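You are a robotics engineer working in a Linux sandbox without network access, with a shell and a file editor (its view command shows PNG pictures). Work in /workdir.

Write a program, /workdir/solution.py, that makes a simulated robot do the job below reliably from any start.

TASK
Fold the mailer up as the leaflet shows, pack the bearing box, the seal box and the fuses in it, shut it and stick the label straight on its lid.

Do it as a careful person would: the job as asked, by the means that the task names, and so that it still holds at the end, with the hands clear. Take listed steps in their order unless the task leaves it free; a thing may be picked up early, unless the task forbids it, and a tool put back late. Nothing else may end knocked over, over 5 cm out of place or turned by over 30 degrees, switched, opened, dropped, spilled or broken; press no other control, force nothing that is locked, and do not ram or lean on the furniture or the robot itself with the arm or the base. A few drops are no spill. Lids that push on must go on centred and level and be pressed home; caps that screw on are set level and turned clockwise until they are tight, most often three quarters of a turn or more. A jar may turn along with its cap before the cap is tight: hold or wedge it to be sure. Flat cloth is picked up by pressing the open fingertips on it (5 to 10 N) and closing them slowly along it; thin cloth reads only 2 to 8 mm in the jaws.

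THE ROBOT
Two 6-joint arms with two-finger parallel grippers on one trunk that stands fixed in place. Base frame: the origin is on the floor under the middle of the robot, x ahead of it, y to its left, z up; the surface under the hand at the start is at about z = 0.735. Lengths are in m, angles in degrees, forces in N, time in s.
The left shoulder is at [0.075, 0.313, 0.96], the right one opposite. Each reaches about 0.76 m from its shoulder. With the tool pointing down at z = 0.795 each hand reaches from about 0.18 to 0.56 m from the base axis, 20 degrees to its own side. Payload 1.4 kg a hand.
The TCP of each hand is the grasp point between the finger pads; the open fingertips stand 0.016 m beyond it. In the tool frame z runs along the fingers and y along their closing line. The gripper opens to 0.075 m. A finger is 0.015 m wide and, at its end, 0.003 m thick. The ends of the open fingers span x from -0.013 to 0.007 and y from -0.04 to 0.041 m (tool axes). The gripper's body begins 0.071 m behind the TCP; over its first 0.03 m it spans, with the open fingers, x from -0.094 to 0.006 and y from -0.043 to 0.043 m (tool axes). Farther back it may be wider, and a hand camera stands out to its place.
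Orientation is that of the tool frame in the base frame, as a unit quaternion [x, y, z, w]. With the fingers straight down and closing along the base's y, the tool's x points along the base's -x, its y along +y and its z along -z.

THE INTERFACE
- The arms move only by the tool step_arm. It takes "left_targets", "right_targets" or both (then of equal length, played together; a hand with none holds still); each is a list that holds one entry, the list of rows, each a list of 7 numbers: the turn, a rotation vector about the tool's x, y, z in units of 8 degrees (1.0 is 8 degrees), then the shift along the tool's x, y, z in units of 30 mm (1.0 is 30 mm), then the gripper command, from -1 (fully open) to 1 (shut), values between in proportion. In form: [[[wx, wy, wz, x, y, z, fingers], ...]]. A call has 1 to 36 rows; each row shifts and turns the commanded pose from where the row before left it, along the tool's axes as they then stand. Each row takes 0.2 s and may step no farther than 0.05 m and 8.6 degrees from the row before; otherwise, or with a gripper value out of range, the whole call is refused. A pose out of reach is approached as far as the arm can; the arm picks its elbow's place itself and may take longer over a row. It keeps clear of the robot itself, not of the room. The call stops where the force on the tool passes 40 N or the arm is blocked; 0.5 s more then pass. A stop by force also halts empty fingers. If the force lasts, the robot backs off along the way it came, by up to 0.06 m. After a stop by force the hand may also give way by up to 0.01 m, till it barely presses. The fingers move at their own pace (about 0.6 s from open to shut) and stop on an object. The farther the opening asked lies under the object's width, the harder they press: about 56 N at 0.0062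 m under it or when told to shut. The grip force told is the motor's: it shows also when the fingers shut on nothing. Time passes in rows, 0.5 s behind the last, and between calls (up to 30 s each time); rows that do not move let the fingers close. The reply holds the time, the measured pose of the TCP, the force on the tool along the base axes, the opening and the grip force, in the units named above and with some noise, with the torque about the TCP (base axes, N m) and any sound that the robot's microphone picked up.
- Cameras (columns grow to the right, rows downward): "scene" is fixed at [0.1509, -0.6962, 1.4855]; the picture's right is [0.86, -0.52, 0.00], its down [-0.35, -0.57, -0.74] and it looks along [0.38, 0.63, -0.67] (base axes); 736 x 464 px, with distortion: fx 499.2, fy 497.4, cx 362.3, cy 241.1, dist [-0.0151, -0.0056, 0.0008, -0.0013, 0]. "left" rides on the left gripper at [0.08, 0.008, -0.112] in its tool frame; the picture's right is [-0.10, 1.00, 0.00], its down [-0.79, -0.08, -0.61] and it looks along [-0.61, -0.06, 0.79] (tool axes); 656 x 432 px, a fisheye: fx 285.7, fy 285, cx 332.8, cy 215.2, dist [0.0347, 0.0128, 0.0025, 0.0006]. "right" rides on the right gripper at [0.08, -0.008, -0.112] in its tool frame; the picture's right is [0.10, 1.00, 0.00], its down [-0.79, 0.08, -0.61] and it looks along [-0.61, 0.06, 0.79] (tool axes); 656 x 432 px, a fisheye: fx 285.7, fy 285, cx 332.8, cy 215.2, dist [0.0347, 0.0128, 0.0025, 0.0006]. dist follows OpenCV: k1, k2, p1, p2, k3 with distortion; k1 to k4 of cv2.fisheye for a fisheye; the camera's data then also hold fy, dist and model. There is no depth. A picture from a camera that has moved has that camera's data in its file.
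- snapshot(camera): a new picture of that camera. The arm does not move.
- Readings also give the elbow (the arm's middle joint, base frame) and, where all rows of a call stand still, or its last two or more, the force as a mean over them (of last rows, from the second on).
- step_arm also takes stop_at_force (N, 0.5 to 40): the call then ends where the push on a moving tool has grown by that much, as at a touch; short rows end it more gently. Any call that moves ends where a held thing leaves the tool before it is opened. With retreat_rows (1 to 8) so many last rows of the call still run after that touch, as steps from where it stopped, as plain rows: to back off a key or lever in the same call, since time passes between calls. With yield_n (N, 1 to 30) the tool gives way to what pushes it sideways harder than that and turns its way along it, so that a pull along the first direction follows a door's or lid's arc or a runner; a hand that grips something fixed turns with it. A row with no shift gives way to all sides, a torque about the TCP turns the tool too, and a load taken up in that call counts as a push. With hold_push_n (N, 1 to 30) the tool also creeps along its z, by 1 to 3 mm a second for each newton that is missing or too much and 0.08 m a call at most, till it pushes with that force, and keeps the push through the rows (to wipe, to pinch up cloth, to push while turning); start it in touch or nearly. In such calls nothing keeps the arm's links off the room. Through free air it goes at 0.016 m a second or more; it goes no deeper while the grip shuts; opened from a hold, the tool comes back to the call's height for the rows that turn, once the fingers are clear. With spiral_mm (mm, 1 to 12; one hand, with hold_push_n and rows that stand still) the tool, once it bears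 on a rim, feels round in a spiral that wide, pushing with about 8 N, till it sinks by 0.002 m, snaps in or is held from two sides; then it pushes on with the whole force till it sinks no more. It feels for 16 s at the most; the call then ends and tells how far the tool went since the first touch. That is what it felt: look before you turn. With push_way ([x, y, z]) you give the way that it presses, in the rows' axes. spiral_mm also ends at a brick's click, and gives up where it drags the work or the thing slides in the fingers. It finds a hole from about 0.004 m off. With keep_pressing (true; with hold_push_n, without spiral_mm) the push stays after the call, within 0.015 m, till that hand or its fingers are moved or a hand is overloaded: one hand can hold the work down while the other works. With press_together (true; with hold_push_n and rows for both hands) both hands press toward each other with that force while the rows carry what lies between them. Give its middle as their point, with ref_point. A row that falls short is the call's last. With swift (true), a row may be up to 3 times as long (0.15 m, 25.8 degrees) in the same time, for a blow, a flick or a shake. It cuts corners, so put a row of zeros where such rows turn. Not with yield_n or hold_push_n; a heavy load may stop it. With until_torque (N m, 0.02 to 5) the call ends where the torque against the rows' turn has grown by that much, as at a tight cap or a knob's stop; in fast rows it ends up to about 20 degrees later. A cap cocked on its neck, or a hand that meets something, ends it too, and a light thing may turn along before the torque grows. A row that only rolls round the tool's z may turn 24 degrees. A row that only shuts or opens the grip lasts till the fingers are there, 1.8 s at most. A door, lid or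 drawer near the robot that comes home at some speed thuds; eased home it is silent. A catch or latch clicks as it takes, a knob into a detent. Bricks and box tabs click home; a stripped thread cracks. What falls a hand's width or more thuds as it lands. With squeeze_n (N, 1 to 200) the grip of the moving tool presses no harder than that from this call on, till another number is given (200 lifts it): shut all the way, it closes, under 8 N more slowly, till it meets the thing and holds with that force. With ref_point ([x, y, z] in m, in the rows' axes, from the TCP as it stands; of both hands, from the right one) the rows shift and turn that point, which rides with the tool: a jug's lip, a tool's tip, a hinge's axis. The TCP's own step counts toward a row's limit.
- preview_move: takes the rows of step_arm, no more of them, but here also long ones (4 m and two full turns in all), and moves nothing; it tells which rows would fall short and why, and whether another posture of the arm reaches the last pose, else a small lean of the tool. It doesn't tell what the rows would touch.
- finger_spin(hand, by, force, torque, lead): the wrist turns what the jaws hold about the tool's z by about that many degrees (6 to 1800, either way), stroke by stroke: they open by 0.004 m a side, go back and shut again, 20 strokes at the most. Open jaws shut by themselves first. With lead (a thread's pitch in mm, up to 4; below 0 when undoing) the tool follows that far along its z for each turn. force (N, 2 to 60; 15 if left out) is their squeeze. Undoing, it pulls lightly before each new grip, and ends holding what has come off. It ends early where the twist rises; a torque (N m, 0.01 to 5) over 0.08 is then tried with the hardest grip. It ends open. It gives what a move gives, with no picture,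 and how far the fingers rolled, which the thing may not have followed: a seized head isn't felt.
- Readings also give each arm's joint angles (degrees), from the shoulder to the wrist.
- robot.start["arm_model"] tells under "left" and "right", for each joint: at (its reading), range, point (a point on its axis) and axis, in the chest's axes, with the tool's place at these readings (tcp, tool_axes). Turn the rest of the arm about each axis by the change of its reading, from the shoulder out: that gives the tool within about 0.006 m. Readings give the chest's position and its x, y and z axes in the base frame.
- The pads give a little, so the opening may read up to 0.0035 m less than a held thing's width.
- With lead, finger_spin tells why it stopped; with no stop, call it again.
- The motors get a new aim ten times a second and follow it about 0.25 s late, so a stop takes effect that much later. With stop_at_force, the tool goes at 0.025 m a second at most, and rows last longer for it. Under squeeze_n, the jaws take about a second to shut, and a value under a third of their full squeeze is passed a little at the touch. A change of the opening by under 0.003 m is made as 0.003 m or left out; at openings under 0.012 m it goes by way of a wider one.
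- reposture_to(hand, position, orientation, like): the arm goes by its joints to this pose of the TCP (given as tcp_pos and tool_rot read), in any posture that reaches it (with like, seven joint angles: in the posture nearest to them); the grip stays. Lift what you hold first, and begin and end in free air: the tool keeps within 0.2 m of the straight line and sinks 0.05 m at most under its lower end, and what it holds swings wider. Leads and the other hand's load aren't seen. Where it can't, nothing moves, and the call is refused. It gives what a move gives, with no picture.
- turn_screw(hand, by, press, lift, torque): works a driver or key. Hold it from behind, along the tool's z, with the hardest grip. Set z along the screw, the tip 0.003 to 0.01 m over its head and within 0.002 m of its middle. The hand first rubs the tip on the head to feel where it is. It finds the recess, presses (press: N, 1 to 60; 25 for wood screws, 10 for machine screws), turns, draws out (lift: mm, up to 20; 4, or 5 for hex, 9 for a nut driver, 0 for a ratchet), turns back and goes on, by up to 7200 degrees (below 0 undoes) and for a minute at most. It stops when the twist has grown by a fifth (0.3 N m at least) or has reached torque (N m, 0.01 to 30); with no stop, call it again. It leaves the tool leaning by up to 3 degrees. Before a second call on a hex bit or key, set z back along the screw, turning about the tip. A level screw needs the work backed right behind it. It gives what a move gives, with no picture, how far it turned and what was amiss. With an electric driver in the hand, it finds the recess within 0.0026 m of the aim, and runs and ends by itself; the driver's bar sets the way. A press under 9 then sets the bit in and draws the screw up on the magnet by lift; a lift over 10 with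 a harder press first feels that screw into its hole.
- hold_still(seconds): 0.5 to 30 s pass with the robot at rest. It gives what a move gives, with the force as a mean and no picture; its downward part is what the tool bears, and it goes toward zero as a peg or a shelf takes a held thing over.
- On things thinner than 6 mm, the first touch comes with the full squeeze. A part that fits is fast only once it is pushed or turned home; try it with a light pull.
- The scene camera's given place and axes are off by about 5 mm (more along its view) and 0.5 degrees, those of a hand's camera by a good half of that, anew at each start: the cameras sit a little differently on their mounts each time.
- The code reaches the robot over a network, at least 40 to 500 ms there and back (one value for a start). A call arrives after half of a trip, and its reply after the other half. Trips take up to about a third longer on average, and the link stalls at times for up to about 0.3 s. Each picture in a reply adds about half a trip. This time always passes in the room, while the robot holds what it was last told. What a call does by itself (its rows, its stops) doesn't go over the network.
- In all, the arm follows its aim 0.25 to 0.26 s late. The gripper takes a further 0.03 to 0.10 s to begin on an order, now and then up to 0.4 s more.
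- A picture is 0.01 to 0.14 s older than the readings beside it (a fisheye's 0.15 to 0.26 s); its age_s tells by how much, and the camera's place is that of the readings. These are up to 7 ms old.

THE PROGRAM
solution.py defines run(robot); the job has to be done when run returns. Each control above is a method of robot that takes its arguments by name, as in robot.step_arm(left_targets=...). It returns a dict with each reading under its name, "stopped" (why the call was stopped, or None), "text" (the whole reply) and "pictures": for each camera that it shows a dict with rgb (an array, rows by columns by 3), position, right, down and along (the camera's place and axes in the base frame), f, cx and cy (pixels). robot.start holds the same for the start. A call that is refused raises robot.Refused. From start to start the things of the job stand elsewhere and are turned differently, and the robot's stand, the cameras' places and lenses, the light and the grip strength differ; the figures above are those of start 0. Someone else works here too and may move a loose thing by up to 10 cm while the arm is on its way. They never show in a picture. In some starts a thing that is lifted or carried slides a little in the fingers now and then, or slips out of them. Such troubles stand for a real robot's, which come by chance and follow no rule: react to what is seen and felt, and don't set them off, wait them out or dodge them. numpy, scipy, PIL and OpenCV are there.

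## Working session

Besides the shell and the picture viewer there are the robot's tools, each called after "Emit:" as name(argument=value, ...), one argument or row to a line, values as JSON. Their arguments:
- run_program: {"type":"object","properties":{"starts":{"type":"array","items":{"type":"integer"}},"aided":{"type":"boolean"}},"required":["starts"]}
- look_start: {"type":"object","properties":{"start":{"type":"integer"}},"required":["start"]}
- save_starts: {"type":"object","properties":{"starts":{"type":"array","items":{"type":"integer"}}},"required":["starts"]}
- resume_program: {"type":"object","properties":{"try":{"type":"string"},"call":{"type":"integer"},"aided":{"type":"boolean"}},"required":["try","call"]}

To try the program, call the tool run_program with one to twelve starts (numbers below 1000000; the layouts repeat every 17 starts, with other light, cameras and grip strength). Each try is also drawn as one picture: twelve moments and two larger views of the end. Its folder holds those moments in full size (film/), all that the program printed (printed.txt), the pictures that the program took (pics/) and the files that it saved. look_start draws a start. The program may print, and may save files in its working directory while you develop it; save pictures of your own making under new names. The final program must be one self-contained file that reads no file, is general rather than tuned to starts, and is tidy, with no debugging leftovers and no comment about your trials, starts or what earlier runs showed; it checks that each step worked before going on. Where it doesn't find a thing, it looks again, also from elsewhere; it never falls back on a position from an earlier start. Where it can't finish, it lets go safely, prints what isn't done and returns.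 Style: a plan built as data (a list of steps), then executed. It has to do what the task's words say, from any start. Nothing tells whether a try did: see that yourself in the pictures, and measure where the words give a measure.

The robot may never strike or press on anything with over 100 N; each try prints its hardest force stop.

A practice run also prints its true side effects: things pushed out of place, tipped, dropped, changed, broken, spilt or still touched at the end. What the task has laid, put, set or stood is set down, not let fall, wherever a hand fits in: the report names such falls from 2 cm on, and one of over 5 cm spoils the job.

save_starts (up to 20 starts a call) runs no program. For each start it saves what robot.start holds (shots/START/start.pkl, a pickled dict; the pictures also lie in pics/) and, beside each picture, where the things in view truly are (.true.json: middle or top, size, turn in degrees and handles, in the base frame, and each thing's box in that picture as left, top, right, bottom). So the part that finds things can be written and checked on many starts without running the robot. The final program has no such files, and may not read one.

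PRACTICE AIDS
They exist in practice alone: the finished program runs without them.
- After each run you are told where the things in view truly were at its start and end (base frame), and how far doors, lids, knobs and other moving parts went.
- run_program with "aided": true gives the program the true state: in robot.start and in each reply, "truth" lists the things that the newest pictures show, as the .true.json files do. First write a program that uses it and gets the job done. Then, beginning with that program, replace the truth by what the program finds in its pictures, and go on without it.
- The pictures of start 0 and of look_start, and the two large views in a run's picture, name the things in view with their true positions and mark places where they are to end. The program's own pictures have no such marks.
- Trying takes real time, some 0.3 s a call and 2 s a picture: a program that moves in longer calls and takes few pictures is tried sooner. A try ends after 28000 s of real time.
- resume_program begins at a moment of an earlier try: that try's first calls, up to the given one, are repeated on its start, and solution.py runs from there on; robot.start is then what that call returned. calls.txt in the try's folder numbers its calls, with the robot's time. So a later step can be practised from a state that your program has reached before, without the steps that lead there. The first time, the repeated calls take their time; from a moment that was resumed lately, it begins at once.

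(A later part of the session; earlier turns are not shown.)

View /workdir/tmp/leaf.png

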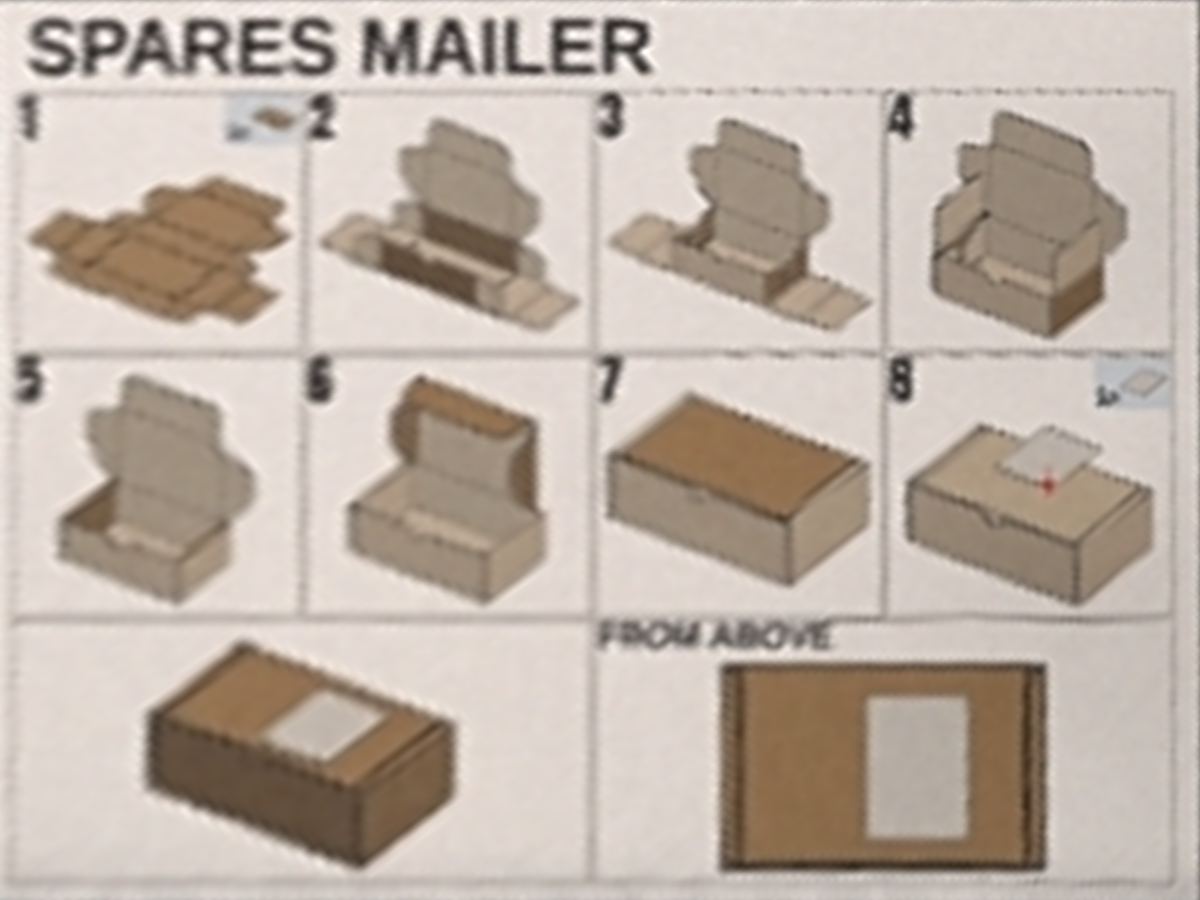

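View /workdir/tmp/all.png

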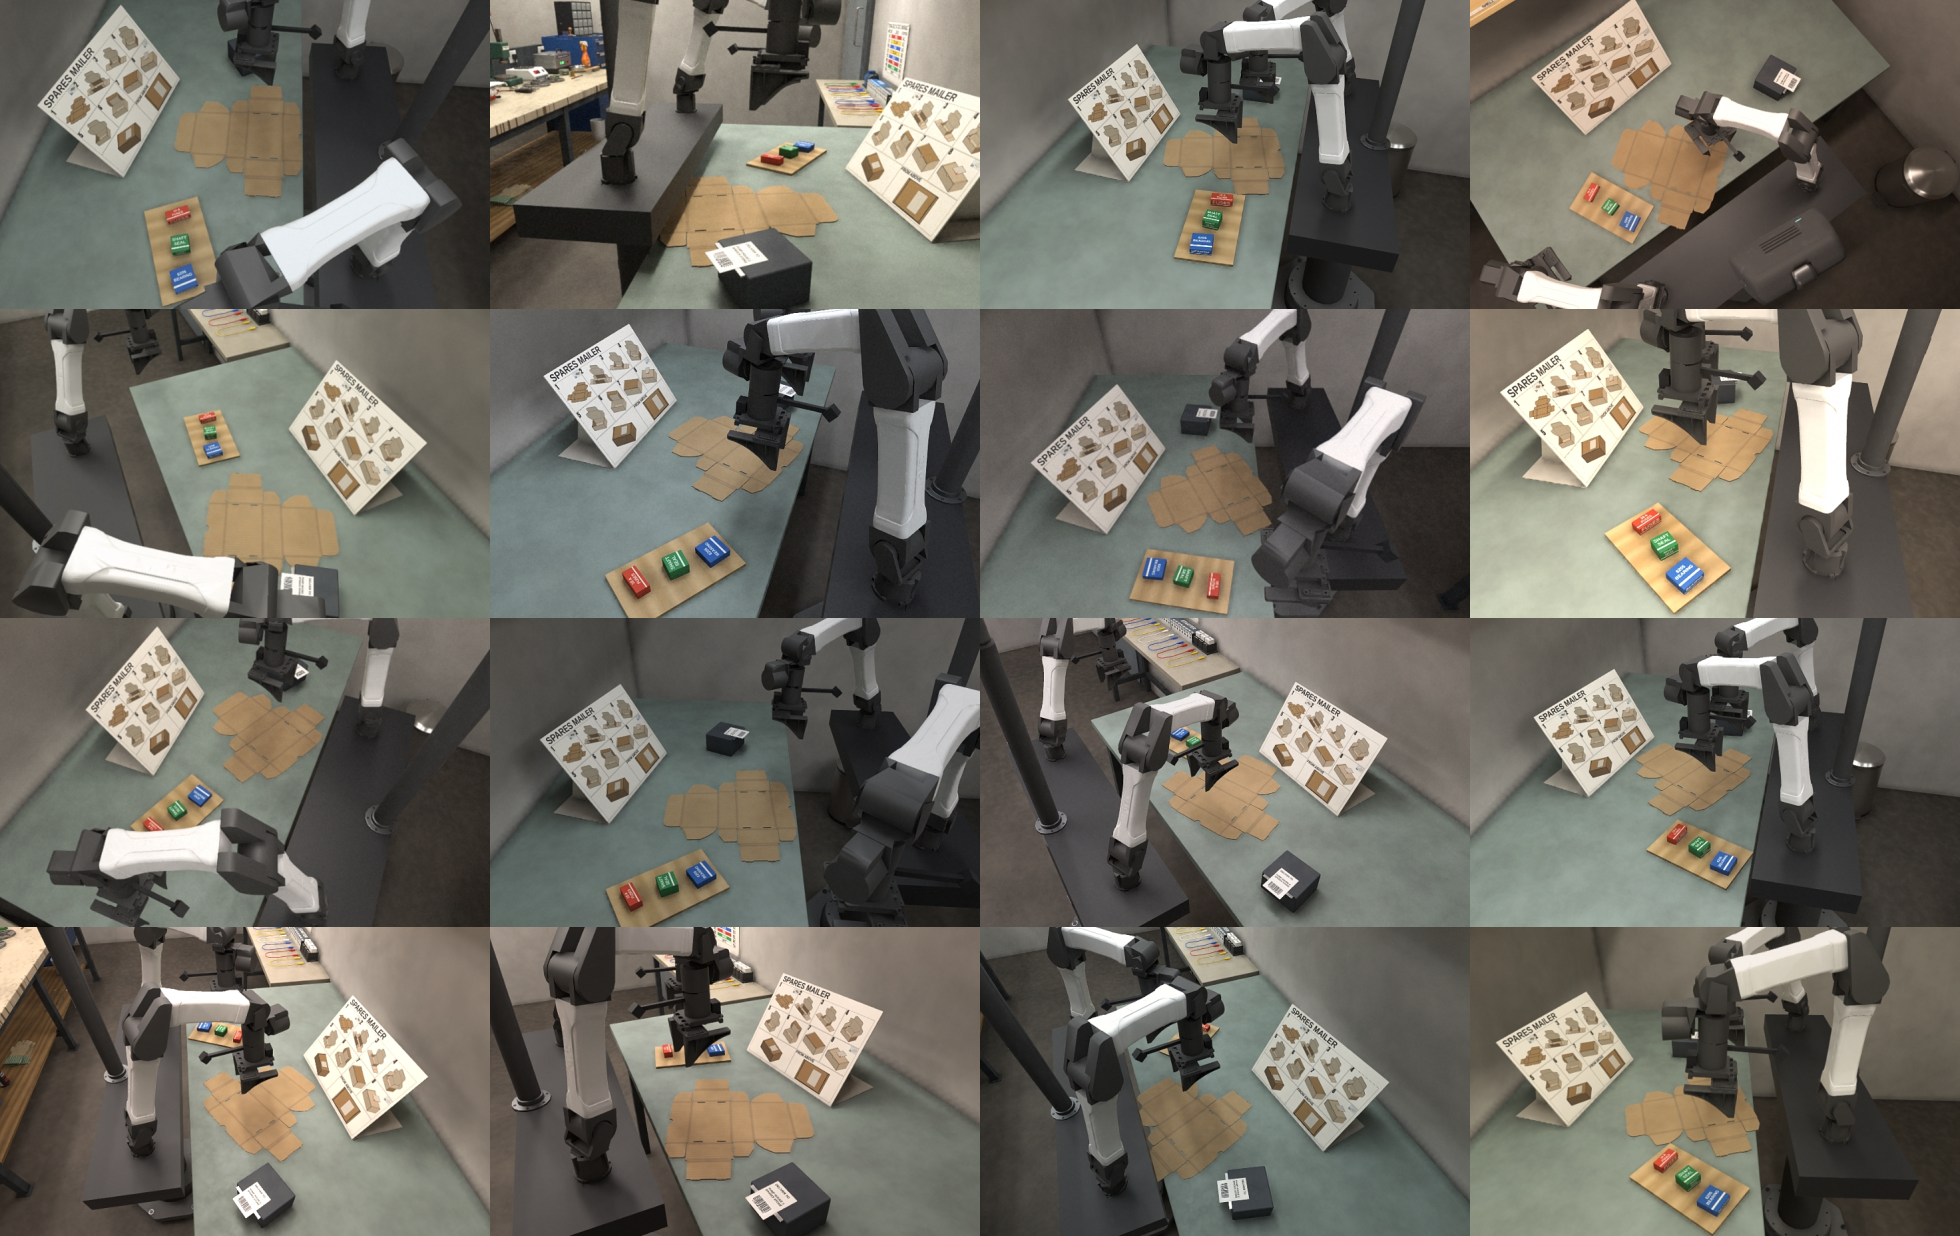

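```bash
cd /workdir && which gcc cc g++ clang; mkdir -p dev && cat > dev/util.py <<'EOF'
import json,pickle,numpy as np,cv2
def load(i):
    d=pickle.load(open(f'/workdir/shots/{i}/start.pkl','rb'))
    th={}
    for c in ['scene','right','left']:
        for t in json.load(open(f'/workdir/shots/{i}/pics/000_{c}.true.json'))['things']: th[t['name']]=t
    return d,th
def loadpic(path):
    p=json.load(open(path[:-4]+'.json'))
    for k in ('position','right','down','along','dist'): p[k]=np.array(p[k],float)
    p['rgb']=cv2.imread(path)[:,:,::-1].copy()
    return p
def project(p,P):
    R=np.array([p['right'],p['down'],p['along']])
    c=(np.asarray(P)-p['position'])@R.T
    d=p['dist']
    if p['model']=='fisheye':
        r=np.hypot(c[...,0],c[...,1]); t=np.arctan2(r,c[...,2]); t2=t*t
        s=t*(1+t2*(d[0]+t2*(d[1]+t2*(d[2]+t2*d[3]))))/np.maximum(r,1e-9)
        x,y=c[...,0]*s,c[...,1]*s
    else:
        x,y=c[...,0]/c[...,2],c[...,1]/c[...,2]; r2=x*x+y*y
        k=1+r2*(d[0]+r2*(d[1]+r2*d[4]))
        x,y=x*k+2*d[2]*x*y+d[3]*(r2+2*x*x),y*k+d[2]*(r2+2*y*y)+2*d[3]*x*y
    return np.stack([p['f']*x+p['cx'],p['fy']*y+p['cy']],-1)
def rect(p,c,psi,z,ur,vr,res):
    u=np.arange(ur[1],ur[0],-res); v=np.arange(vr[1],vr[0],-res)
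    U,V=np.meshgrid(u,v,indexing='ij'); cs,sn=np.cos(psi),np.sin(psi)
    P=np.stack([c[0]+cs*U-sn*V,c[1]+sn*U+cs*V,np.full_like(U,z)],-1)
    m=project(p,P).astype(np.float32)
    return cv2.remap(p['rgb'],m[...,0],m[...,1],cv2.INTER_CUBIC)
EOF
python3 -c "
import sys; sys.path.insert(0,'dev')
from util import *
from collections import defaultdict
acc=defaultdict(list)
for i in range(17):
    d,th=load(i)
    m=th['mailer']; psi=np.radians(m['yaw']+90); R=np.array([[np.cos(psi),np.sin(psi)],[-np.sin(psi),np.cos(psi)]])
    for n,t in th.items():
        if 'pivot' in t:
            f=lambda q:R@(np.array(q[:2])-m['centre'][:2])*1000
            acc[n].append(np.r_[f(t['centre']),f(t['pivot']),R@t['axis'][:2],f(t['handles'][0]) if 'handles' in t else [0,0],t['shut_open'],t['now']])
        elif n not in ('mailer','bearing box','seal box','fuses','label'): acc[n].append([0]); 
for n,a in acc.items(): print(n,len(a),np.round(np.mean(a,0),1))
ims=[]
for i,c in [(1,'scene'),(0,'right')]:
    d,th=load(i); m=th['mailer']
    im=rect(d['pictures'][c],m['centre'],np.radians(m['yaw']+90),0.738,(-0.14,0.30),(-0.24,0.24),0.0005)
    ims.append(im[:,:,::-1])
cv2.imwrite('tmp/r.png',np.hstack(ims))
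"

```

```text
mailer inside 17 [0.]
mailer front wall 15 [-85.3  -0.2 -56.6  -0.2  -0.    1.    0.    0.   90.    0.    0. ]
mailer right front ear 14 [ -84.2 -114.9  -86.3  -90.    -1.    -0.   -80.1 -134.7   90.     0.
    0. ]
mailer right outer wall 17 [ 2.000e-01 -1.225e+02  1.000e-01 -9.340e+01 -1.000e+00 -0.000e+00
  0.000e+00  0.000e+00  9.000e+01  0.000e+00  0.000e+00]
mailer right wall top 15 [   0.  -155.     0.2 -151.5   -1.    -0.     0.     0.    90.     0.
    0. ]
mailer back wall 12 [85.7 -0.  56.5 -0.   0.  -1.   0.   0.  90.   0.   0. ]
mailer right inner wall 10 [-1.000e-01 -1.867e+02  0.000e+00 -1.582e+02 -1.000e+00 -0.000e+00
  1.000e-01 -2.074e+02  9.000e+01  0.000e+00  0.000e+00]
mailer right back ear 12 [  84.1 -114.9   86.2  -90.    -1.     0.    80.2 -134.6   90.     0.
    0. ]
mailer left front ear 14 [-84.4 114.5 -86.3  89.7   1.    0.  -80.4 134.1  90.    0.    0. ]
mailer left outer wall 14 [ -0.2 122.2   0.   93.2   1.    0.    0.    0.   90.    0.    0. ]
mailer left wall top 15 [ -0.2 154.8  -0.3 151.2   1.    0.    0.    0.   90.    0.    0. ]
mailer left back ear 6 [ 83.7 115.   86.   90.3   1.    0.   79.8 134.6  90.    0.    0. ]
spares board 7 [0.]
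mailer left lid wing 3 [170.  103.7 167.6  82.2   1.    0.  181.8 123.1  90.    0.    0. ]
mailer left inner wall 6 [ -0.3 186.5  -0.3 158.    1.    0.   -0.4 207.3  90.    0.    0. ]
mailer right lid wing 4 [ 170.6 -102.5  168.1  -81.6   -1.    -0.   182.2 -122.6   90.     0.
    0. ]
label feeder 1 [0.]
mailer lid 2 [ 1.693e+02  1.000e-01  1.141e+02  3.000e-01  0.000e+00 -1.000e+00
  0.000e+00  0.000e+00  9.000e+01  0.000e+00  0.000e+00]
mailer tuck flap 1 [249.6   2.7 223.6   2.    0.   -1.  266.6   2.6  90.    0.    0. ]which: no gcc in (/usr/local/sbin:/usr/local/bin:/usr/sbin:/usr/bin:/sbin:/bin)
which: no cc in (/usr/local/sbin:/usr/local/bin:/usr/sbin:/usr/bin:/sbin:/bin)
which: no g++ in (/usr/local/sbin:/usr/local/bin:/usr/sbin:/usr/bin:/sbin:/bin)
which: no clang in (/usr/local/sbin:/usr/local/bin:/usr/sbin:/usr/bin:/sbin:/bin)
```

View /workdir/tmp/r.png

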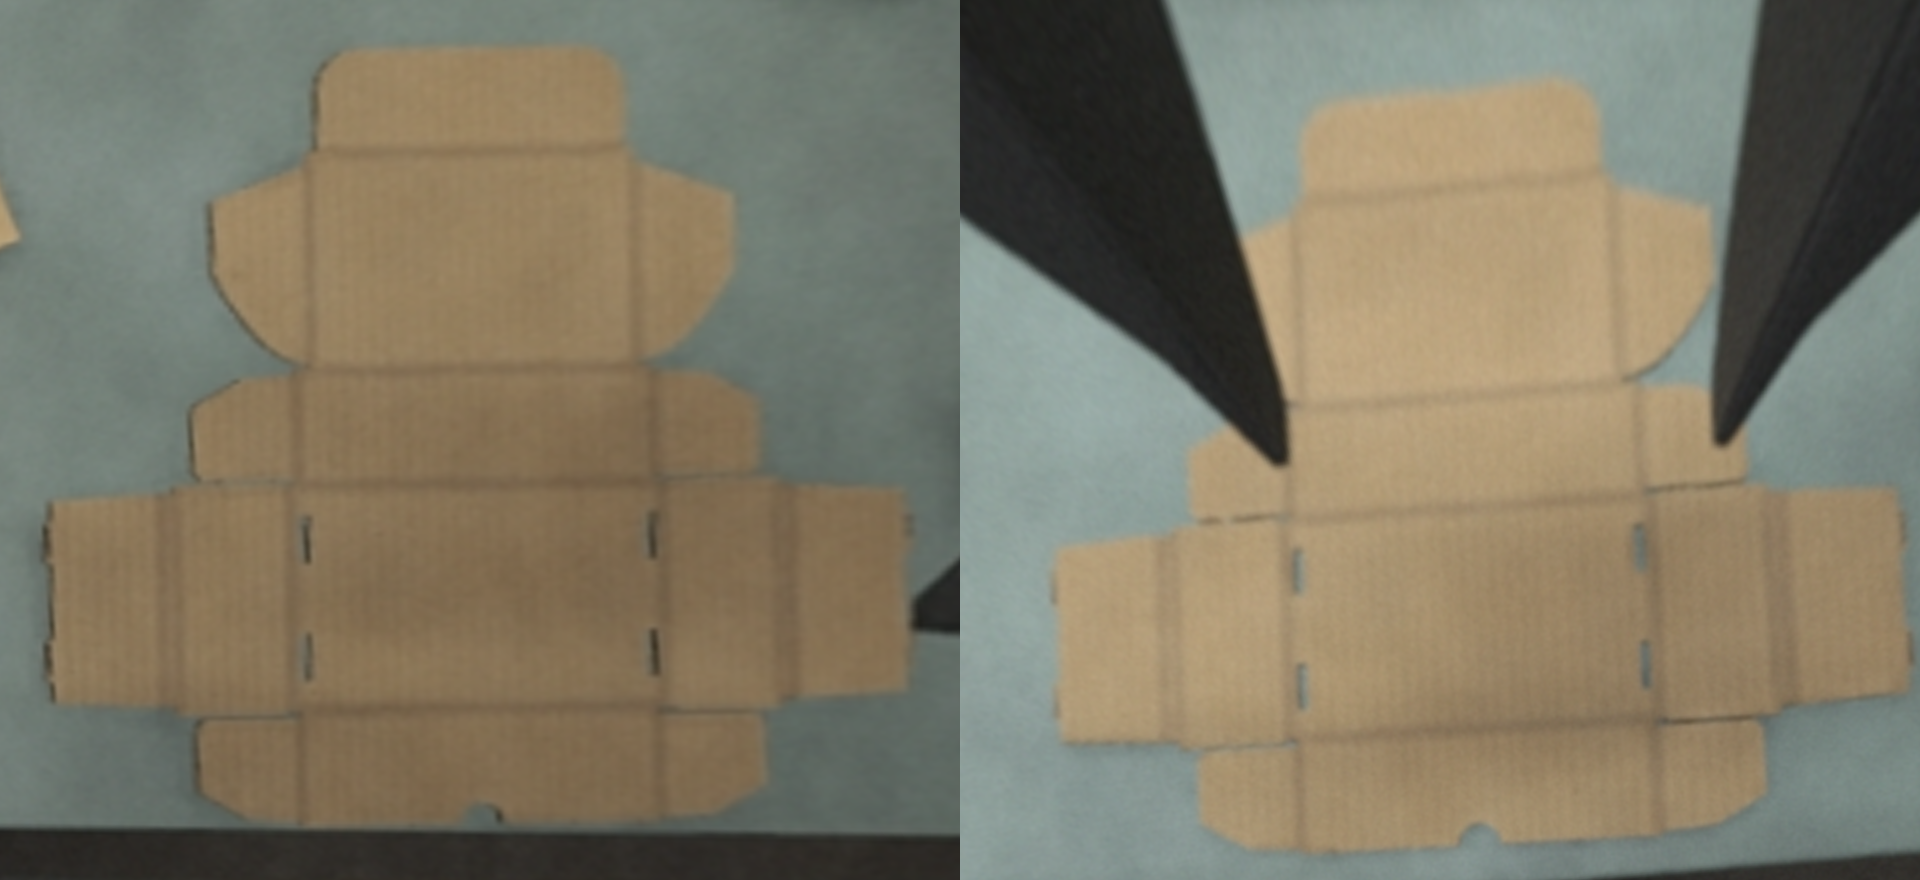

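```bash
cd /workdir && cat > dev/lib0.py <<'EOF'
import numpy as np, cv2, pickle, time, json
from scipy.spatial.transform import Rotation as Rot

def rv(v): return Rot.from_rotvec(v).as_matrix()
def rlog(R): return Rot.from_matrix(R).as_rotvec()
def rx(a): return rv([np.radians(a),0,0])
def ry(a): return rv([0,np.radians(a),0])
def rz(a): return rv([0,0,np.radians(a)])
def pose(R,p):
    T=np.eye(4); T[:3,:3]=R; T[:3,3]=p; return T
def inv(T): return pose(T[:3,:3].T,-T[:3,:3].T@T[:3,3])
def unit(v): v=np.asarray(v,float); return v/np.linalg.norm(v)
def frame(z,x):
    z=unit(z); x=np.asarray(x,float); x=unit(x-z*(x@z)); return np.column_stack([x,np.cross(z,x),z])
DOWN=np.diag([-1.,1,-1])
def skew(a): return np.array([[0,-a[2],a[1]],[a[2],0,-a[0]],[-a[1],a[0],0.]])

class Kin:
    J=[0,1,3,4,5,6]
    def __init__(s,start,side):
        m=start['arm_model'][side]
        C=np.array(start['chest axes']).T; c=np.array(start['chest position'])
        s.at=np.radians(m['at'])[s.J]; s.lim=np.radians(m['range'])[s.J]
        s.pt=np.array(m['point'])[s.J]@C.T+c
        ax=np.array(m['axis'])[s.J]@C.T; s.ax=ax/np.linalg.norm(ax,axis=1)[:,None]
        s.K=[skew(a) for a in s.ax]; s.K2=[k@k for k in s.K]
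        s.T0=pose(Rot.from_matrix(C@np.array(m['tool_axes']).T).as_matrix(),C@m['tcp']+c)
    def fk(s,q,full=False):
        R=np.eye(3); t=np.zeros(3); A=np.zeros((6,3)); P=np.zeros((6,3))
        for i in range(6):
            A[i]=R@s.ax[i]; P[i]=R@s.pt[i]+t
            d=q[i]-s.at[i]; r=np.eye(3)+np.sin(d)*s.K[i]+(1-np.cos(d))*s.K2[i]
            t=t+R@(s.pt[i]-r@s.pt[i]); R=R@r
        T=pose(R,t)@s.T0
        return (T,A,P) if full else T
    def ik(s,T,q,margin=0.03,n=40):
        q=np.array(q,float)
        for _ in range(n):
            F,A,P=s.fk(q,True)
            e=np.r_[T[:3,3]-F[:3,3],0.2*rlog(T[:3,:3]@F[:3,:3].T)]
            if e@e<1e-9: break
            J=np.vstack([np.cross(A,F[:3,3]-P).T,0.2*A.T])
            dq=np.linalg.solve(J.T@J+1e-4*np.eye(6),J.T@e)
            q=np.clip(q+dq*min(1,0.4/np.abs(dq).max()),s.lim[:,0]+margin,s.lim[:,1]-margin)
        return q,float(np.linalg.norm(e))

def interp(A,B,t):
    return pose(A[:3,:3]@rv(t*rlog(A[:3,:3].T@B[:3,:3])),A[:3,3]+t*(B[:3,3]-A[:3,3]))

class Bot:
    def __init__(s,robot):
        s.robot=robot; s.r=robot.start; s.log=[]
        s.cmd={h:s.read(h) for h in ('left','right')}
        s.g={h:-1. for h in ('left','right')}
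    def read(s,h): return pose(Rot.from_quat(s.r[h+'_tool_rot']).as_matrix(),s.r[h+'_tcp_pos'])
    def q(s,h): return np.radians(s.r[h+'_joint angles'])[Kin.J]
    def play(s,paths,**kw):
        n=max(len(p) for p in paths.values())
        for a in range(0,n,36):
            args={}
            for h,p in paths.items():
                rows=[]
                for i in range(a,min(n,a+36)):
                    T,g=p[min(i,len(p)-1)]
                    D=inv(s.cmd[h])@T
                    rows.append([float(x) for x in np.r_[np.degrees(rlog(D[:3,:3]))/8,D[:3,3]/0.03,g]])
                    s.cmd[h]=T; s.g[h]=g
                args[h+'_targets']=[rows]
            t0=time.time()
            s.r=s.robot.step_arm(**args,**kw)
            s.log.append(dict({k:v for k,v in s.r.items() if k!='pictures'},cmd=dict(s.cmd),real=time.time()-t0))
            if s.r['stopped']:
                print('STOP',s.r['stopped']); break
        return s.r
    def line(s,h,T,g=None,step=0.03,ang=8,A=None):
        A=s.cmd[h] if A is None else A
        g=s.g[h] if g is None else g
        n=int(max(1,np.ceil(np.linalg.norm(T[:3,3]-A[:3,3])/step),np.ceil(np.degrees(np.linalg.norm(rlog(A[:3,:3].T@T[:3,:3])))/ang)))
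        return [(interp(A,T,(i+1)/n),g) for i in range(n)]
    def go(s,h,T,g=None,step=0.03,**kw): return s.play({h:s.line(h,T,g,step)},**kw)
    def err(s,h):
        F=s.read(h); T=s.cmd[h]
        return np.round(np.r_[(F[:3,3]-T[:3,3])*1000,np.degrees(rlog(F[:3,:3]@T[:3,:3].T))],1)
    def snap(s,c):
        r=s.robot.snapshot(camera=c)
        s.log.append(dict({k:v for k,v in r.items() if k!='pictures'},cmd=dict(s.cmd),snap=c))
        return r
    def save(s): pickle.dump(s.log,open('log.pkl','wb'))
EOF
cat > dev/e1.py <<'EOF'
def run(robot):
    b=Bot(robot)
    print([t['name'] for t in robot.start.get('truth',[])] if isinstance(robot.start.get('truth'),list) else robot.start.get('truth'))
    L=pose(DOWN,[0.40,0.15,0.93]); R=pose(DOWN,[0.40,-0.15,0.93])
    r=b.play({'left':b.line('left',L),'right':b.line('right',R)})
    print(r['text']); print(r.keys(), r['pictures'].keys())
    print(b.err('left'),b.err('right'))
    for i in range(2):
        b.play({'left':[(L,-1)],'right':[(R,-1)]}); print('still',b.err('left'),b.err('right'))
    r=b.snap('right'); print(r['text'], r.keys())
    # right camera looks at the left gripper from the side
    R=pose(frame([0,1,0.25],[0,0,1]),[0.42,0.06,0.88])
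    b.go('right',pose(frame([0,1,-0.1],[0,0,1]),[0.42,-0.02,0.90]))
    b.go('right',R); print(b.err('right'))
    b.snap('right'); b.snap('left'); b.snap('scene')
    b.play({'left':[(L,1)]*3})
    b.snap('right'); b.snap('left')
    for a in (45,90):
        b.go('left',pose(rz(-a)@DOWN,[0.42,0.20,0.93])); print(b.err('left'))
        b.snap('right')
    b.play({'left':[(b.cmd['left'],-1)]*3}); b.snap('right')
    b.go('left',pose(rz(60)@DOWN,[0.42,0.20,0.93])); print(b.err('left')); b.snap('right')
    b.play({'left':[(b.cmd['left'],1)]*3}); b.snap('right')
    b.go('left',pose(DOWN,[0.42,0.35,0.93]),-1)
    b.go('right',pose(frame([1,0,0.2],[0,0,1]),[0.60,-0.10,0.95])); print(b.err('right'));b.snap('right')
    b.go('right',pose(frame([1,0,-1],[0,0,1]),[0.35,-0.42,0.92])); print(b.err('right'));b.snap('right')
    b.save()
    print([round(l.get('real',0),1) for l in b.log])
EOF
python3 -c "
import sys; sys.path.insert(0,'dev')
from util import *; from lib0 import *
d,th=load(0)
k={h:Kin(d,h) for h in ('left','right')}
def t(h,T):
    q,e=k[h].ik(T,k[h].at,n=200); print(h,np.round(np.degrees(q)),round(e,4))
t('right',pose(DOWN,[0.40,-0.15,0.93]))
t('right',pose(frame([0,1,0.25],[0,0,1]),[0.42,0.06,0.88]))
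t('right',pose(frame([0,1,0.25],[0,0,-1]),[0.42,0.06,0.95]))
t('right',pose(frame([0,1,0],[-1,0,0]),[0.42,0.06,0.95]))
t('right',pose(frame([1,0,0.2],[0,0,1]),[0.60,-0.10,0.95]))
t('right',pose(frame([1,0,-1],[0,0,-1]),[0.60,-0.10,0.95]))
t('right',pose(frame([1,0,0],[0,0,-1]),[0.60,-0.10,0.95]))
t('left',pose(rz(-90)@DOWN,[0.42,0.20,0.93]))
t('left',pose(rz(60)@DOWN,[0.42,0.20,0.93]))
for h in k:
  q=np.radians([0,0,90,0,90,0]); T,A,P=k[h].fk(q,True); print(np.round(T,4),np.round(A,3),np.round(P,4),sep='\n')
"

```

```text
right [21. 32. 75. 73. 90. 21.] 0.0
right [ 27.  94.  76. -86.  21. 116.] 0.2805
right [ 28.  47. 118. -86.  31.  25.] 0.0745
right [ 26.  46. 107. -63.  26.  90.] 0.0
right [  30.   68.   99.  -86.  122. -116.] 0.2487
right [ 24.  41.  64.  32. 107.  17.] 0.0
right [ 28.  36. 114. -60. 118.  -0.] 0.0
left [ 22.  26.  83.  70.  90. -68.] 0.0
left [ 9. 26. 84. 70. 90. 69.] 0.0
[[ 0.0000e+00 -4.0000e-04  1.0000e+00  5.6510e-01]
 [ 1.0000e-04  1.0000e+00  4.0000e-04  3.0030e-01]
 [-1.0000e+00  1.0000e-04  0.0000e+00  1.2401e+00]
 [ 0.0000e+00  0.0000e+00  0.0000e+00  1.0000e+00]]
[[ 0.  0. -1.]
 [-0.  1.  0.]
 [-0.  1.  0.]
 [-0.  1.  0.]
 [-0. -0.  1.]
 [-1. -0. -0.]]
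[[0.0598 0.3    0.9192]
 [0.0798 0.3    0.9601]
 [0.0798 0.3    1.2241]
 [0.3247 0.3001 1.2841]
 [0.3987 0.3002 1.3236]
 [0.434  0.3002 1.2841]]
[[-1.000e-04 -4.000e-04  1.000e+00  5.653e-01]
 [ 0.000e+00  1.000e+00  4.000e-04 -2.997e-01]
 [-1.000e+00  0.000e+00 -1.000e-04  1.240e+00]
 [ 0.000e+00  0.000e+00  0.000e+00  1.000e+00]]
[[ 0.  0.  1.]
 [-0.  1.  0.]
 [-0.  1.  0.]
 [-0.  1.  0.]
 [-0. -0. -1.]
 [ 1.  0. -0.]]
[[ 0.06   -0.3     0.9192]
 [ 0.08   -0.3     0.9601]
 [ 0.0801 -0.3     1.2241]
 [ 0.325  -0.2998  1.284 ]
 [ 0.399  -0.2998  1.3236]
 [ 0.4343 -0.2998  1.284 ]]
```

```bash
cd /workdir && cat > dev/e1.py <<'EOF'
def run(robot):
    b=Bot(robot)
    print(type(robot.start.get('truth')))
    L=pose(DOWN,[0.40,0.15,0.93]); R=pose(DOWN,[0.40,-0.15,0.93])
    r=b.play({'left':b.line('left',L),'right':b.line('right',R)})
    print(r['text']); print(r.keys(), r['pictures'].keys())
    print(b.err('left'),b.err('right'))
    for i in range(2):
        b.play({'left':[(L,-1)],'right':[(R,-1)]}); print('still',b.err('left'),b.err('right'))
    r=b.snap('right'); print(r['text'], r.keys())
    R=pose(frame([-0.3,1,0],[-1,0,0]),[0.42,0.04,0.97])
    R=pose(frame([0,1,0],[-1,0,0]),[0.40,0.04,0.97])
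    b.go('right',R); print(b.err('right'))
    b.snap('right'); b.snap('left'); b.snap('scene')
    b.play({'left':[(L,1)]*3})
    b.snap('right'); b.snap('left')
    for a in (45,90):
        b.go('left',pose(rz(-a)@DOWN,[0.42,0.20,0.93])); print(b.err('left'))
        b.snap('right')
    b.play({'left':[(b.cmd['left'],-1)]*3}); b.snap('right')
    b.go('left',pose(rz(70)@DOWN,[0.42,0.20,0.93])); print(b.err('left')); b.snap('right')
    b.play({'left':[(b.cmd['left'],1)]*3}); b.snap('right')
    b.go('left',pose(DOWN,[0.42,0.35,0.93]),-1)
    b.go('right',pose(frame([1,0,-1.3],[0,0,-1]),[0.66,-0.10,0.93])); print(b.err('right'));b.snap('right')
    b.go('right',pose(DOWN,[0.41,-0.42,0.86])); print(b.err('right'));b.snap('right')
    b.save()
    print([round(l.get('real',0),1) for l in b.log])
EOF
cat dev/lib0.py dev/e1.py > solution.py
```

```text
(no output)
```

Emit:
run_program(
  starts=[0],
  aided=true,
)

```text
start 0: the program ran to its end; ended at 35 s after 26 calls; force stops 0; side effects: pk label is still touched; picture: runs/002_start0/film.png
truly, at the start (base frame, m): mailer middle [0.364, -0.08, 0.736], turned -92.0 degrees; bearing box middle [0.63, 0.273, 0.753], turned 65.0 degrees; mailer inside top [0.368, -0.08, 0.738], turned -92.0 degrees; seal box middle [0.562, 0.324, 0.758], turned 54.0 degrees; fuses middle [0.493, 0.375, 0.755], turned 64.0 degrees; label middle [0.409, -0.417, 0.81], turned -79.0 degrees; mailer front wall middle [0.279, -0.077, 0.736], turned to 0.0 degrees (shut 90.0, open 0.0); mailer right front ear middle [0.276, -0.192, 0.736], turned to -0.0 degrees (shut 90.0, open 0.0); mailer right outer wall middle [0.36, -0.202, 0.736], turned to -0.0 degrees (shut 90.0, open 0.0); mailer right wall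 top middle [0.358, -0.235, 0.736], turned to 0.0 degrees (shut 90.0, open 0.0); mailer back wall middle [0.449, -0.083, 0.736], turned to -0.0 degrees (shut 90.0, open 0.0); mailer right inner wall middle [0.357, -0.267, 0.736], turned to 0.0 degrees (shut 90.0, open 0.0); mailer right back ear middle [0.444, -0.198, 0.736], turned to 0.0 degrees (shut 90.0, open 0.0); mailer left front ear middle [0.283, 0.038, 0.736], turned to -0.0 degrees (shut 90.0, open 0.0); mailer left outer wall middle [0.368, 0.042, 0.736], turned to -0.0 degrees (shut 90.0, open 0.0); mailer left wall top middle [0.369, 0.075, 0.736], turned to 0.0 degrees (shut 90.0, open 0.0)
truly, at the end (base frame, m): mailer middle [0.364, -0.08, 0.736], turned -92.0 degrees; bearing box middle [0.63, 0.273, 0.753], turned 65.0 degrees; mailer inside top [0.368, -0.08, 0.738], turned -92.0 degrees; seal box middle [0.562, 0.324, 0.758], turned 54.0 degrees; fuses middle [0.493, 0.375, 0.755], turned 64.0 degrees; label middle [0.409, -0.417, 0.81], turned -79.0 degrees; label feeder middle [0.451, -0.409, 0.772], turned -79.0 degrees; mailer right inner wall middle [0.357, -0.267, 0.736], turned to 0.0 degrees (shut 90.0, open 0.0); mailer right wall top middle [0.358, -0.235, 0.736], turned to 0.0 degrees (shut 90.0, open 0.0); mailer right back ear middle [0.444, -0.198, 0.736], turned to 0.0 degrees (shut 90.0, open 0.0); mailer right outer wall middle [0.36, -0.202, 0.736], turned to -0.0 degrees (shut 90.0, open 0.0); spares board middle [0.562, 0.324, 0.739], turned 61.0 degrees; mailer right lid wing middle [0.531, -0.189, 0.736], turned to 0.0 degrees (shut 90.0, open 0.0); mailer right front ear middle [0.276, -0.192, 0.736], turned to -0.0 degrees (shut 90.0, open 0.0); mailer back wall middle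 [0.449, -0.083, 0.736], turned to -0.0 degrees (shut 90.0, open 0.0); mailer left inner wall middle [0.37, 0.107, 0.736], turned to 0.0 degrees (shut 90.0, open 0.0)
truly, parts that move: mailer front wall turns from 90 (shut) to 0 (open) degrees: 0 at the start, 0 to 0 on the way, 0 at the end; mailer right front ear turns from 90 (shut) to 0 (open) degrees: -0 at the start, -0 to -0 on the way, -0 at the end; mailer right outer wall turns from 90 (shut) to 0 (open) degrees: -0 at the start, -0 to -0 on the way, -0 at the end; mailer right wall top turns from 90 (shut) to 0 (open) degrees: 0 at the start, 0 to 0 on the way, 0 at the end; mailer back wall turns from 90 (shut) to 0 (open) degrees: -0 at the start, -0 to -0 on the way, -0 at the end; mailer right inner wall turns from 90 (shut) to 0 (open) degrees: 0 at the start, 0 to 0 on the way, 0 at the end; mailer right back ear turns from 90 (shut) to 0 (open) degrees: 0 at the start, 0 to 0 on the way, 0 at the end; mailer left front ear turns from 90 (shut) to 0 (open) degrees: -0 at the start, -0 to -0 on the way, -0 at the end
<class 'list'>
time: 3.6
left_tcp_pos: [0.4019, 0.1514, 0.931]
left_tool_rot: [0.0, 1.0, -0.002, 0.004]
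left_ft_force: [3.8, -2.6, 0.5]
left_ft_torque: [0.05, 0.05, 0.05]
left_grip_width: 0.0749
left_gripper_force: 0.2
left_joint angles: [21.0, 31.8, 0.0, 74.8, 72.8, 89.9, 21.0]
left_elbow: [0.2089, 0.2431, 1.1842]
right_tcp_pos: [0.3976, -0.1521, 0.9315]
right_tool_rot: [0.003, 1.0, -0.003, 0.0]
right_ft_force: [-1.6, 0.0, -0.3]
right_ft_torque: [0.0, -0.01, -0.01]
right_grip_width: 0.0749
right_gripper_force: 0.0
right_joint angles: [21.3, 31.5, 0.0, 75.4, 73.2, 90.2, 21.6]
right_elbow: [0.2069, -0.2429, 1.1851]
left joints allow a turn about the tool's z of: [140.0, -100.0]
right joints allow a turn about the tool's z of: [100.0, -140.0]
chest position: [-0.0001, 0.0, 0.9601]
chest axes: [[1.0, 0.0, 0.0], [0.0, 1.0, 0.0], [0.0, 0.0, 1.0]]
dict_keys(['stopped', 'text', 'time', 'left_tcp_pos', 'left_tool_rot', 'left_ft_force', 'left_ft_torque', 'left_grip_width', 'left_gripper_force', 'left_joint angles', 'left_elbow', 'right_tcp_pos', 'right_tool_rot', 'right_ft_force', 'right_ft_torque', 'right_grip_width', 'right_gripper_force', 'right_joint angles', 'right_elbow', "left joints allow a turn about the tool's z of", "right joints allow a turn about the tool's z of", 'chest position', 'chest axes', 'truth', 'pictures']) dict_keys([])
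[ 1.9  1.4  1.  -0.2 -0.5 -0. ] [-2.4 -2.1  1.5 -0.3  0.  -0.3]
still [ 1.1  0.8  0.8 -0.2 -0.3 -0.1] [-2.3 -2.2  1.5 -0.2  0.  -0.3]
still [ 1.1  0.8  0.8 -0.2 -0.3 -0.1] [-2.3 -2.2  1.5 -0.2  0.  -0.3]
taken dict_keys(['stopped', 'text', 'taken', 'truth', 'pictures'])
[ 1.9 -0.5  3.1  0.3 -0.2 -0.2]
[ 0.2 -1.5 -1.3  0.1  0.3 -0. ]
[ 0.4  1.7 -2.5  0.1  0.2  0.3]
[ 1.4  0.7 -1.5 -0.   0.3 -0.4]
[-42.8  18.4  -5.7  11.7   6.4   3.7]
[  1.2  44.8 -22.8  16.8  -1.7   4.5]
[1.8, 0.5, 0.5, 0, 1.7, 0, 0, 0, 0.8, 0, 0, 1.0, 0, 1.0, 0, 0.9, 0, 2.4, 0, 0.8, 0, 1.5, 1.4, 0, 1.9, 0]
```

```bash
cd /workdir; ls runs/002_start0 runs/002_start0/*/ | tr '\n' ' '; cat runs/002_start0/calls.txt | tail -8; python3 -c "
import pickle
L=pickle.load(open('runs/002_start0/log.pkl','rb'))
print(L[-4]['text']); print(L[-2]['text'])
"
```

```text
runs/002_start0: calls.txt film film.png log.pkl pics printed.txt solution.py  runs/002_start0/film/: 00_0s.png 01_5s.png 02_5s.png 03_10s.png 04_10s.png 05_16s.png 06_16s.png 07_23s.png 08_23s.png 09_31s.png 10_31s.png 11_35s.png  runs/002_start0/pics/: 000_left.json 000_left.png 000_right.json 000_right.png 000_scene.json 000_scene.png 005_right.json 005_right.png 007_right.json 007_right.png 008_left.json 008_left.png 009_scene.json 009_scene.png 011_right.json 011_right.png 012_left.json 012_left.png 014_right.json 014_right.png 017_right.json 017_right.png 019_right.json 019_right.png 022_right.json 022_right.png 024_right.json 024_right.png 028_right.json 028_right.png 030_right.json 030_right.png 19 23.4 s snapshot
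20 25.2 s step_arm
21 25.4 s snapshot
22 28.0 s step_arm
23 31.1 s step_arm
24 31.3 s snapshot
25 34.9 s step_arm
26 35.1 s snapshot
time: 31.1
left_tcp_pos: [0.4199, 0.3504, 0.9303]
left_tool_rot: [-0.002, 1.0, 0.001, 0.003]
left_ft_force: [-1.5, 0.0, -0.6]
left_ft_torque: [-0.01, 0.01, 0.04]
left_grip_width: 0.0749
left_gripper_force: 0.1
left_joint angles: [-7.1, 30.5, 0.0, 77.1, 72.1, 90.1, -6.9]
left_elbow: [0.213, 0.3189, 1.188]
right_tcp_pos: [0.6172, -0.0816, 0.9243]
right_tool_rot: [0.002, 0.958, 0.107, 0.267]
right_ft_force: [-0.2, -0.5, 0.4]
right_ft_torque: [0.02, 0.02, -0.01]
right_grip_width: 0.0749
right_gripper_force: 0.1
right_joint angles: [19.6, 66.6, 0.0, 18.1, 61.9, 88.9, 20.3]
right_elbow: [0.3072, -0.2121, 1.0651]
right hand out of reach, approached as far as the arm can: row 11 (row 11: the arm can't take that pose from this posture; short by 0.019 m and 5.0 degrees)
right joints allow a turn about the tool's z of: [100.0, -10.0]
chest position: [-0.0001, 0.0, 0.9601]
chest axes: [[1.0, 0.0, 0.0], [0.0, 1.0, 0.0], [0.0, 0.0, 1.0]]
time: 34.9
left_tcp_pos: [0.42, 0.3505, 0.9304]
left_tool_rot: [-0.003, 1.0, 0.001, 0.003]
left_ft_force: [-1.8, -0.3, -0.4]
left_ft_torque: [0.0, -0.01, -0.01]
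left_grip_width: 0.0749
left_gripper_force: 0.0
left_joint angles: [-7.1, 30.5, 0.0, 77.0, 72.1, 90.1, -6.9]
left_elbow: [0.213, 0.3189, 1.188]
right_tcp_pos: [0.4112, -0.3752, 0.8372]
right_tool_rot: [-0.039, 0.988, 0.146, 0.015]
right_ft_force: [1.5, 6.5, 11.1]
right_ft_torque: [-0.16, -0.13, 0.02]
right_grip_width: 0.0742
right_gripper_force: 0.0
right_joint angles: [-17.1, 37.8, 0.0, 88.5, 57.6, 73.6, -22.1]
right_elbow: [0.234, -0.353, 1.169]
right joints allow a turn about the tool's z of: [150.0, -90.0]
chest position: [-0.0001, 0.0002, 0.9601]
chest axes: [[1.0, 0.0, 0.0], [0.0, 1.0, -0.0002], [0.0, 0.0002, 1.0]]
```

View /workdir/runs/002_start0/film.png

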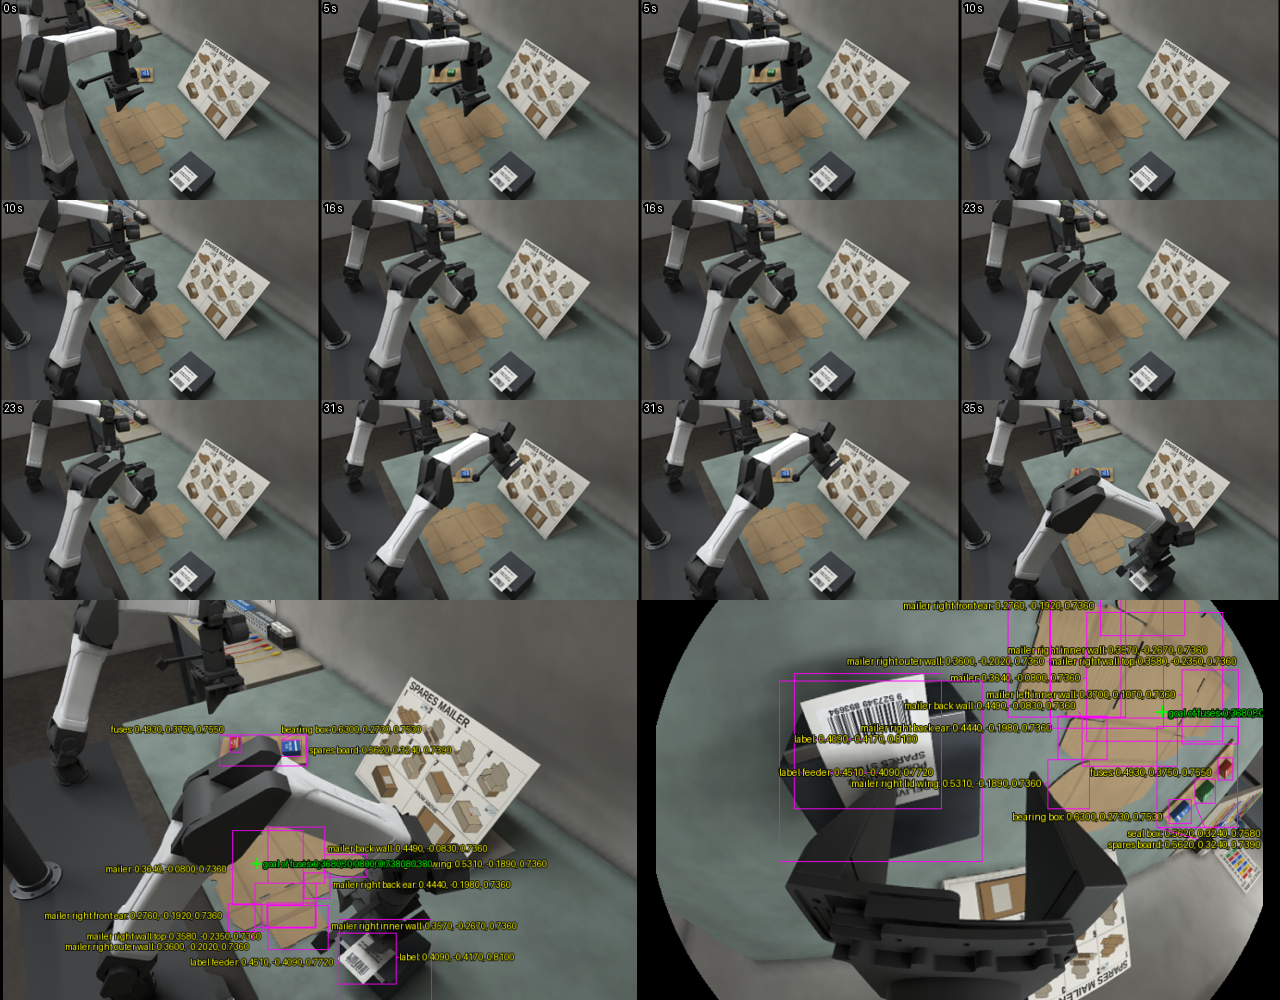

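```bash
cd /workdir && cat > dev/mont.py <<'EOF'
import sys,cv2,numpy as np,glob
def mont(files,cols,w,out='/workdir/tmp/m.png'):
    ims=[]
    for f in files:
        im=cv2.imread(f) if isinstance(f,str) else f
        im=cv2.resize(im,(w,int(w*0.645)),interpolation=cv2.INTER_AREA if w<im.shape[1] else cv2.INTER_CUBIC)
        im=(255*(im/255.)**0.75).astype(np.uint8)
        if isinstance(f,str): cv2.putText(im,f.split('/')[-1][:-4],(3,14),0,0.5,(0,255,255),1)
        ims.append(im)
    while len(ims)%cols: ims.append(np.zeros_like(ims[0]))
    cv2.imwrite(out,np.vstack([np.hstack(ims[i:i+cols]) for i in range(0,len(ims),cols)]))
if __name__=='__main__':
    mont(sys.argv[3:],int(sys.argv[1]),int(sys.argv[2]))
EOF
P=runs/002_start0/pics; python3 dev/mont.py 3 656 $P/007_right.png $P/008_left.png $P/011_right.png $P/012_left.png $P/017_right.png $P/019_right.png $P/022_right.png $P/024_right.png $P/028_right.png
```

```text
(no output)
```

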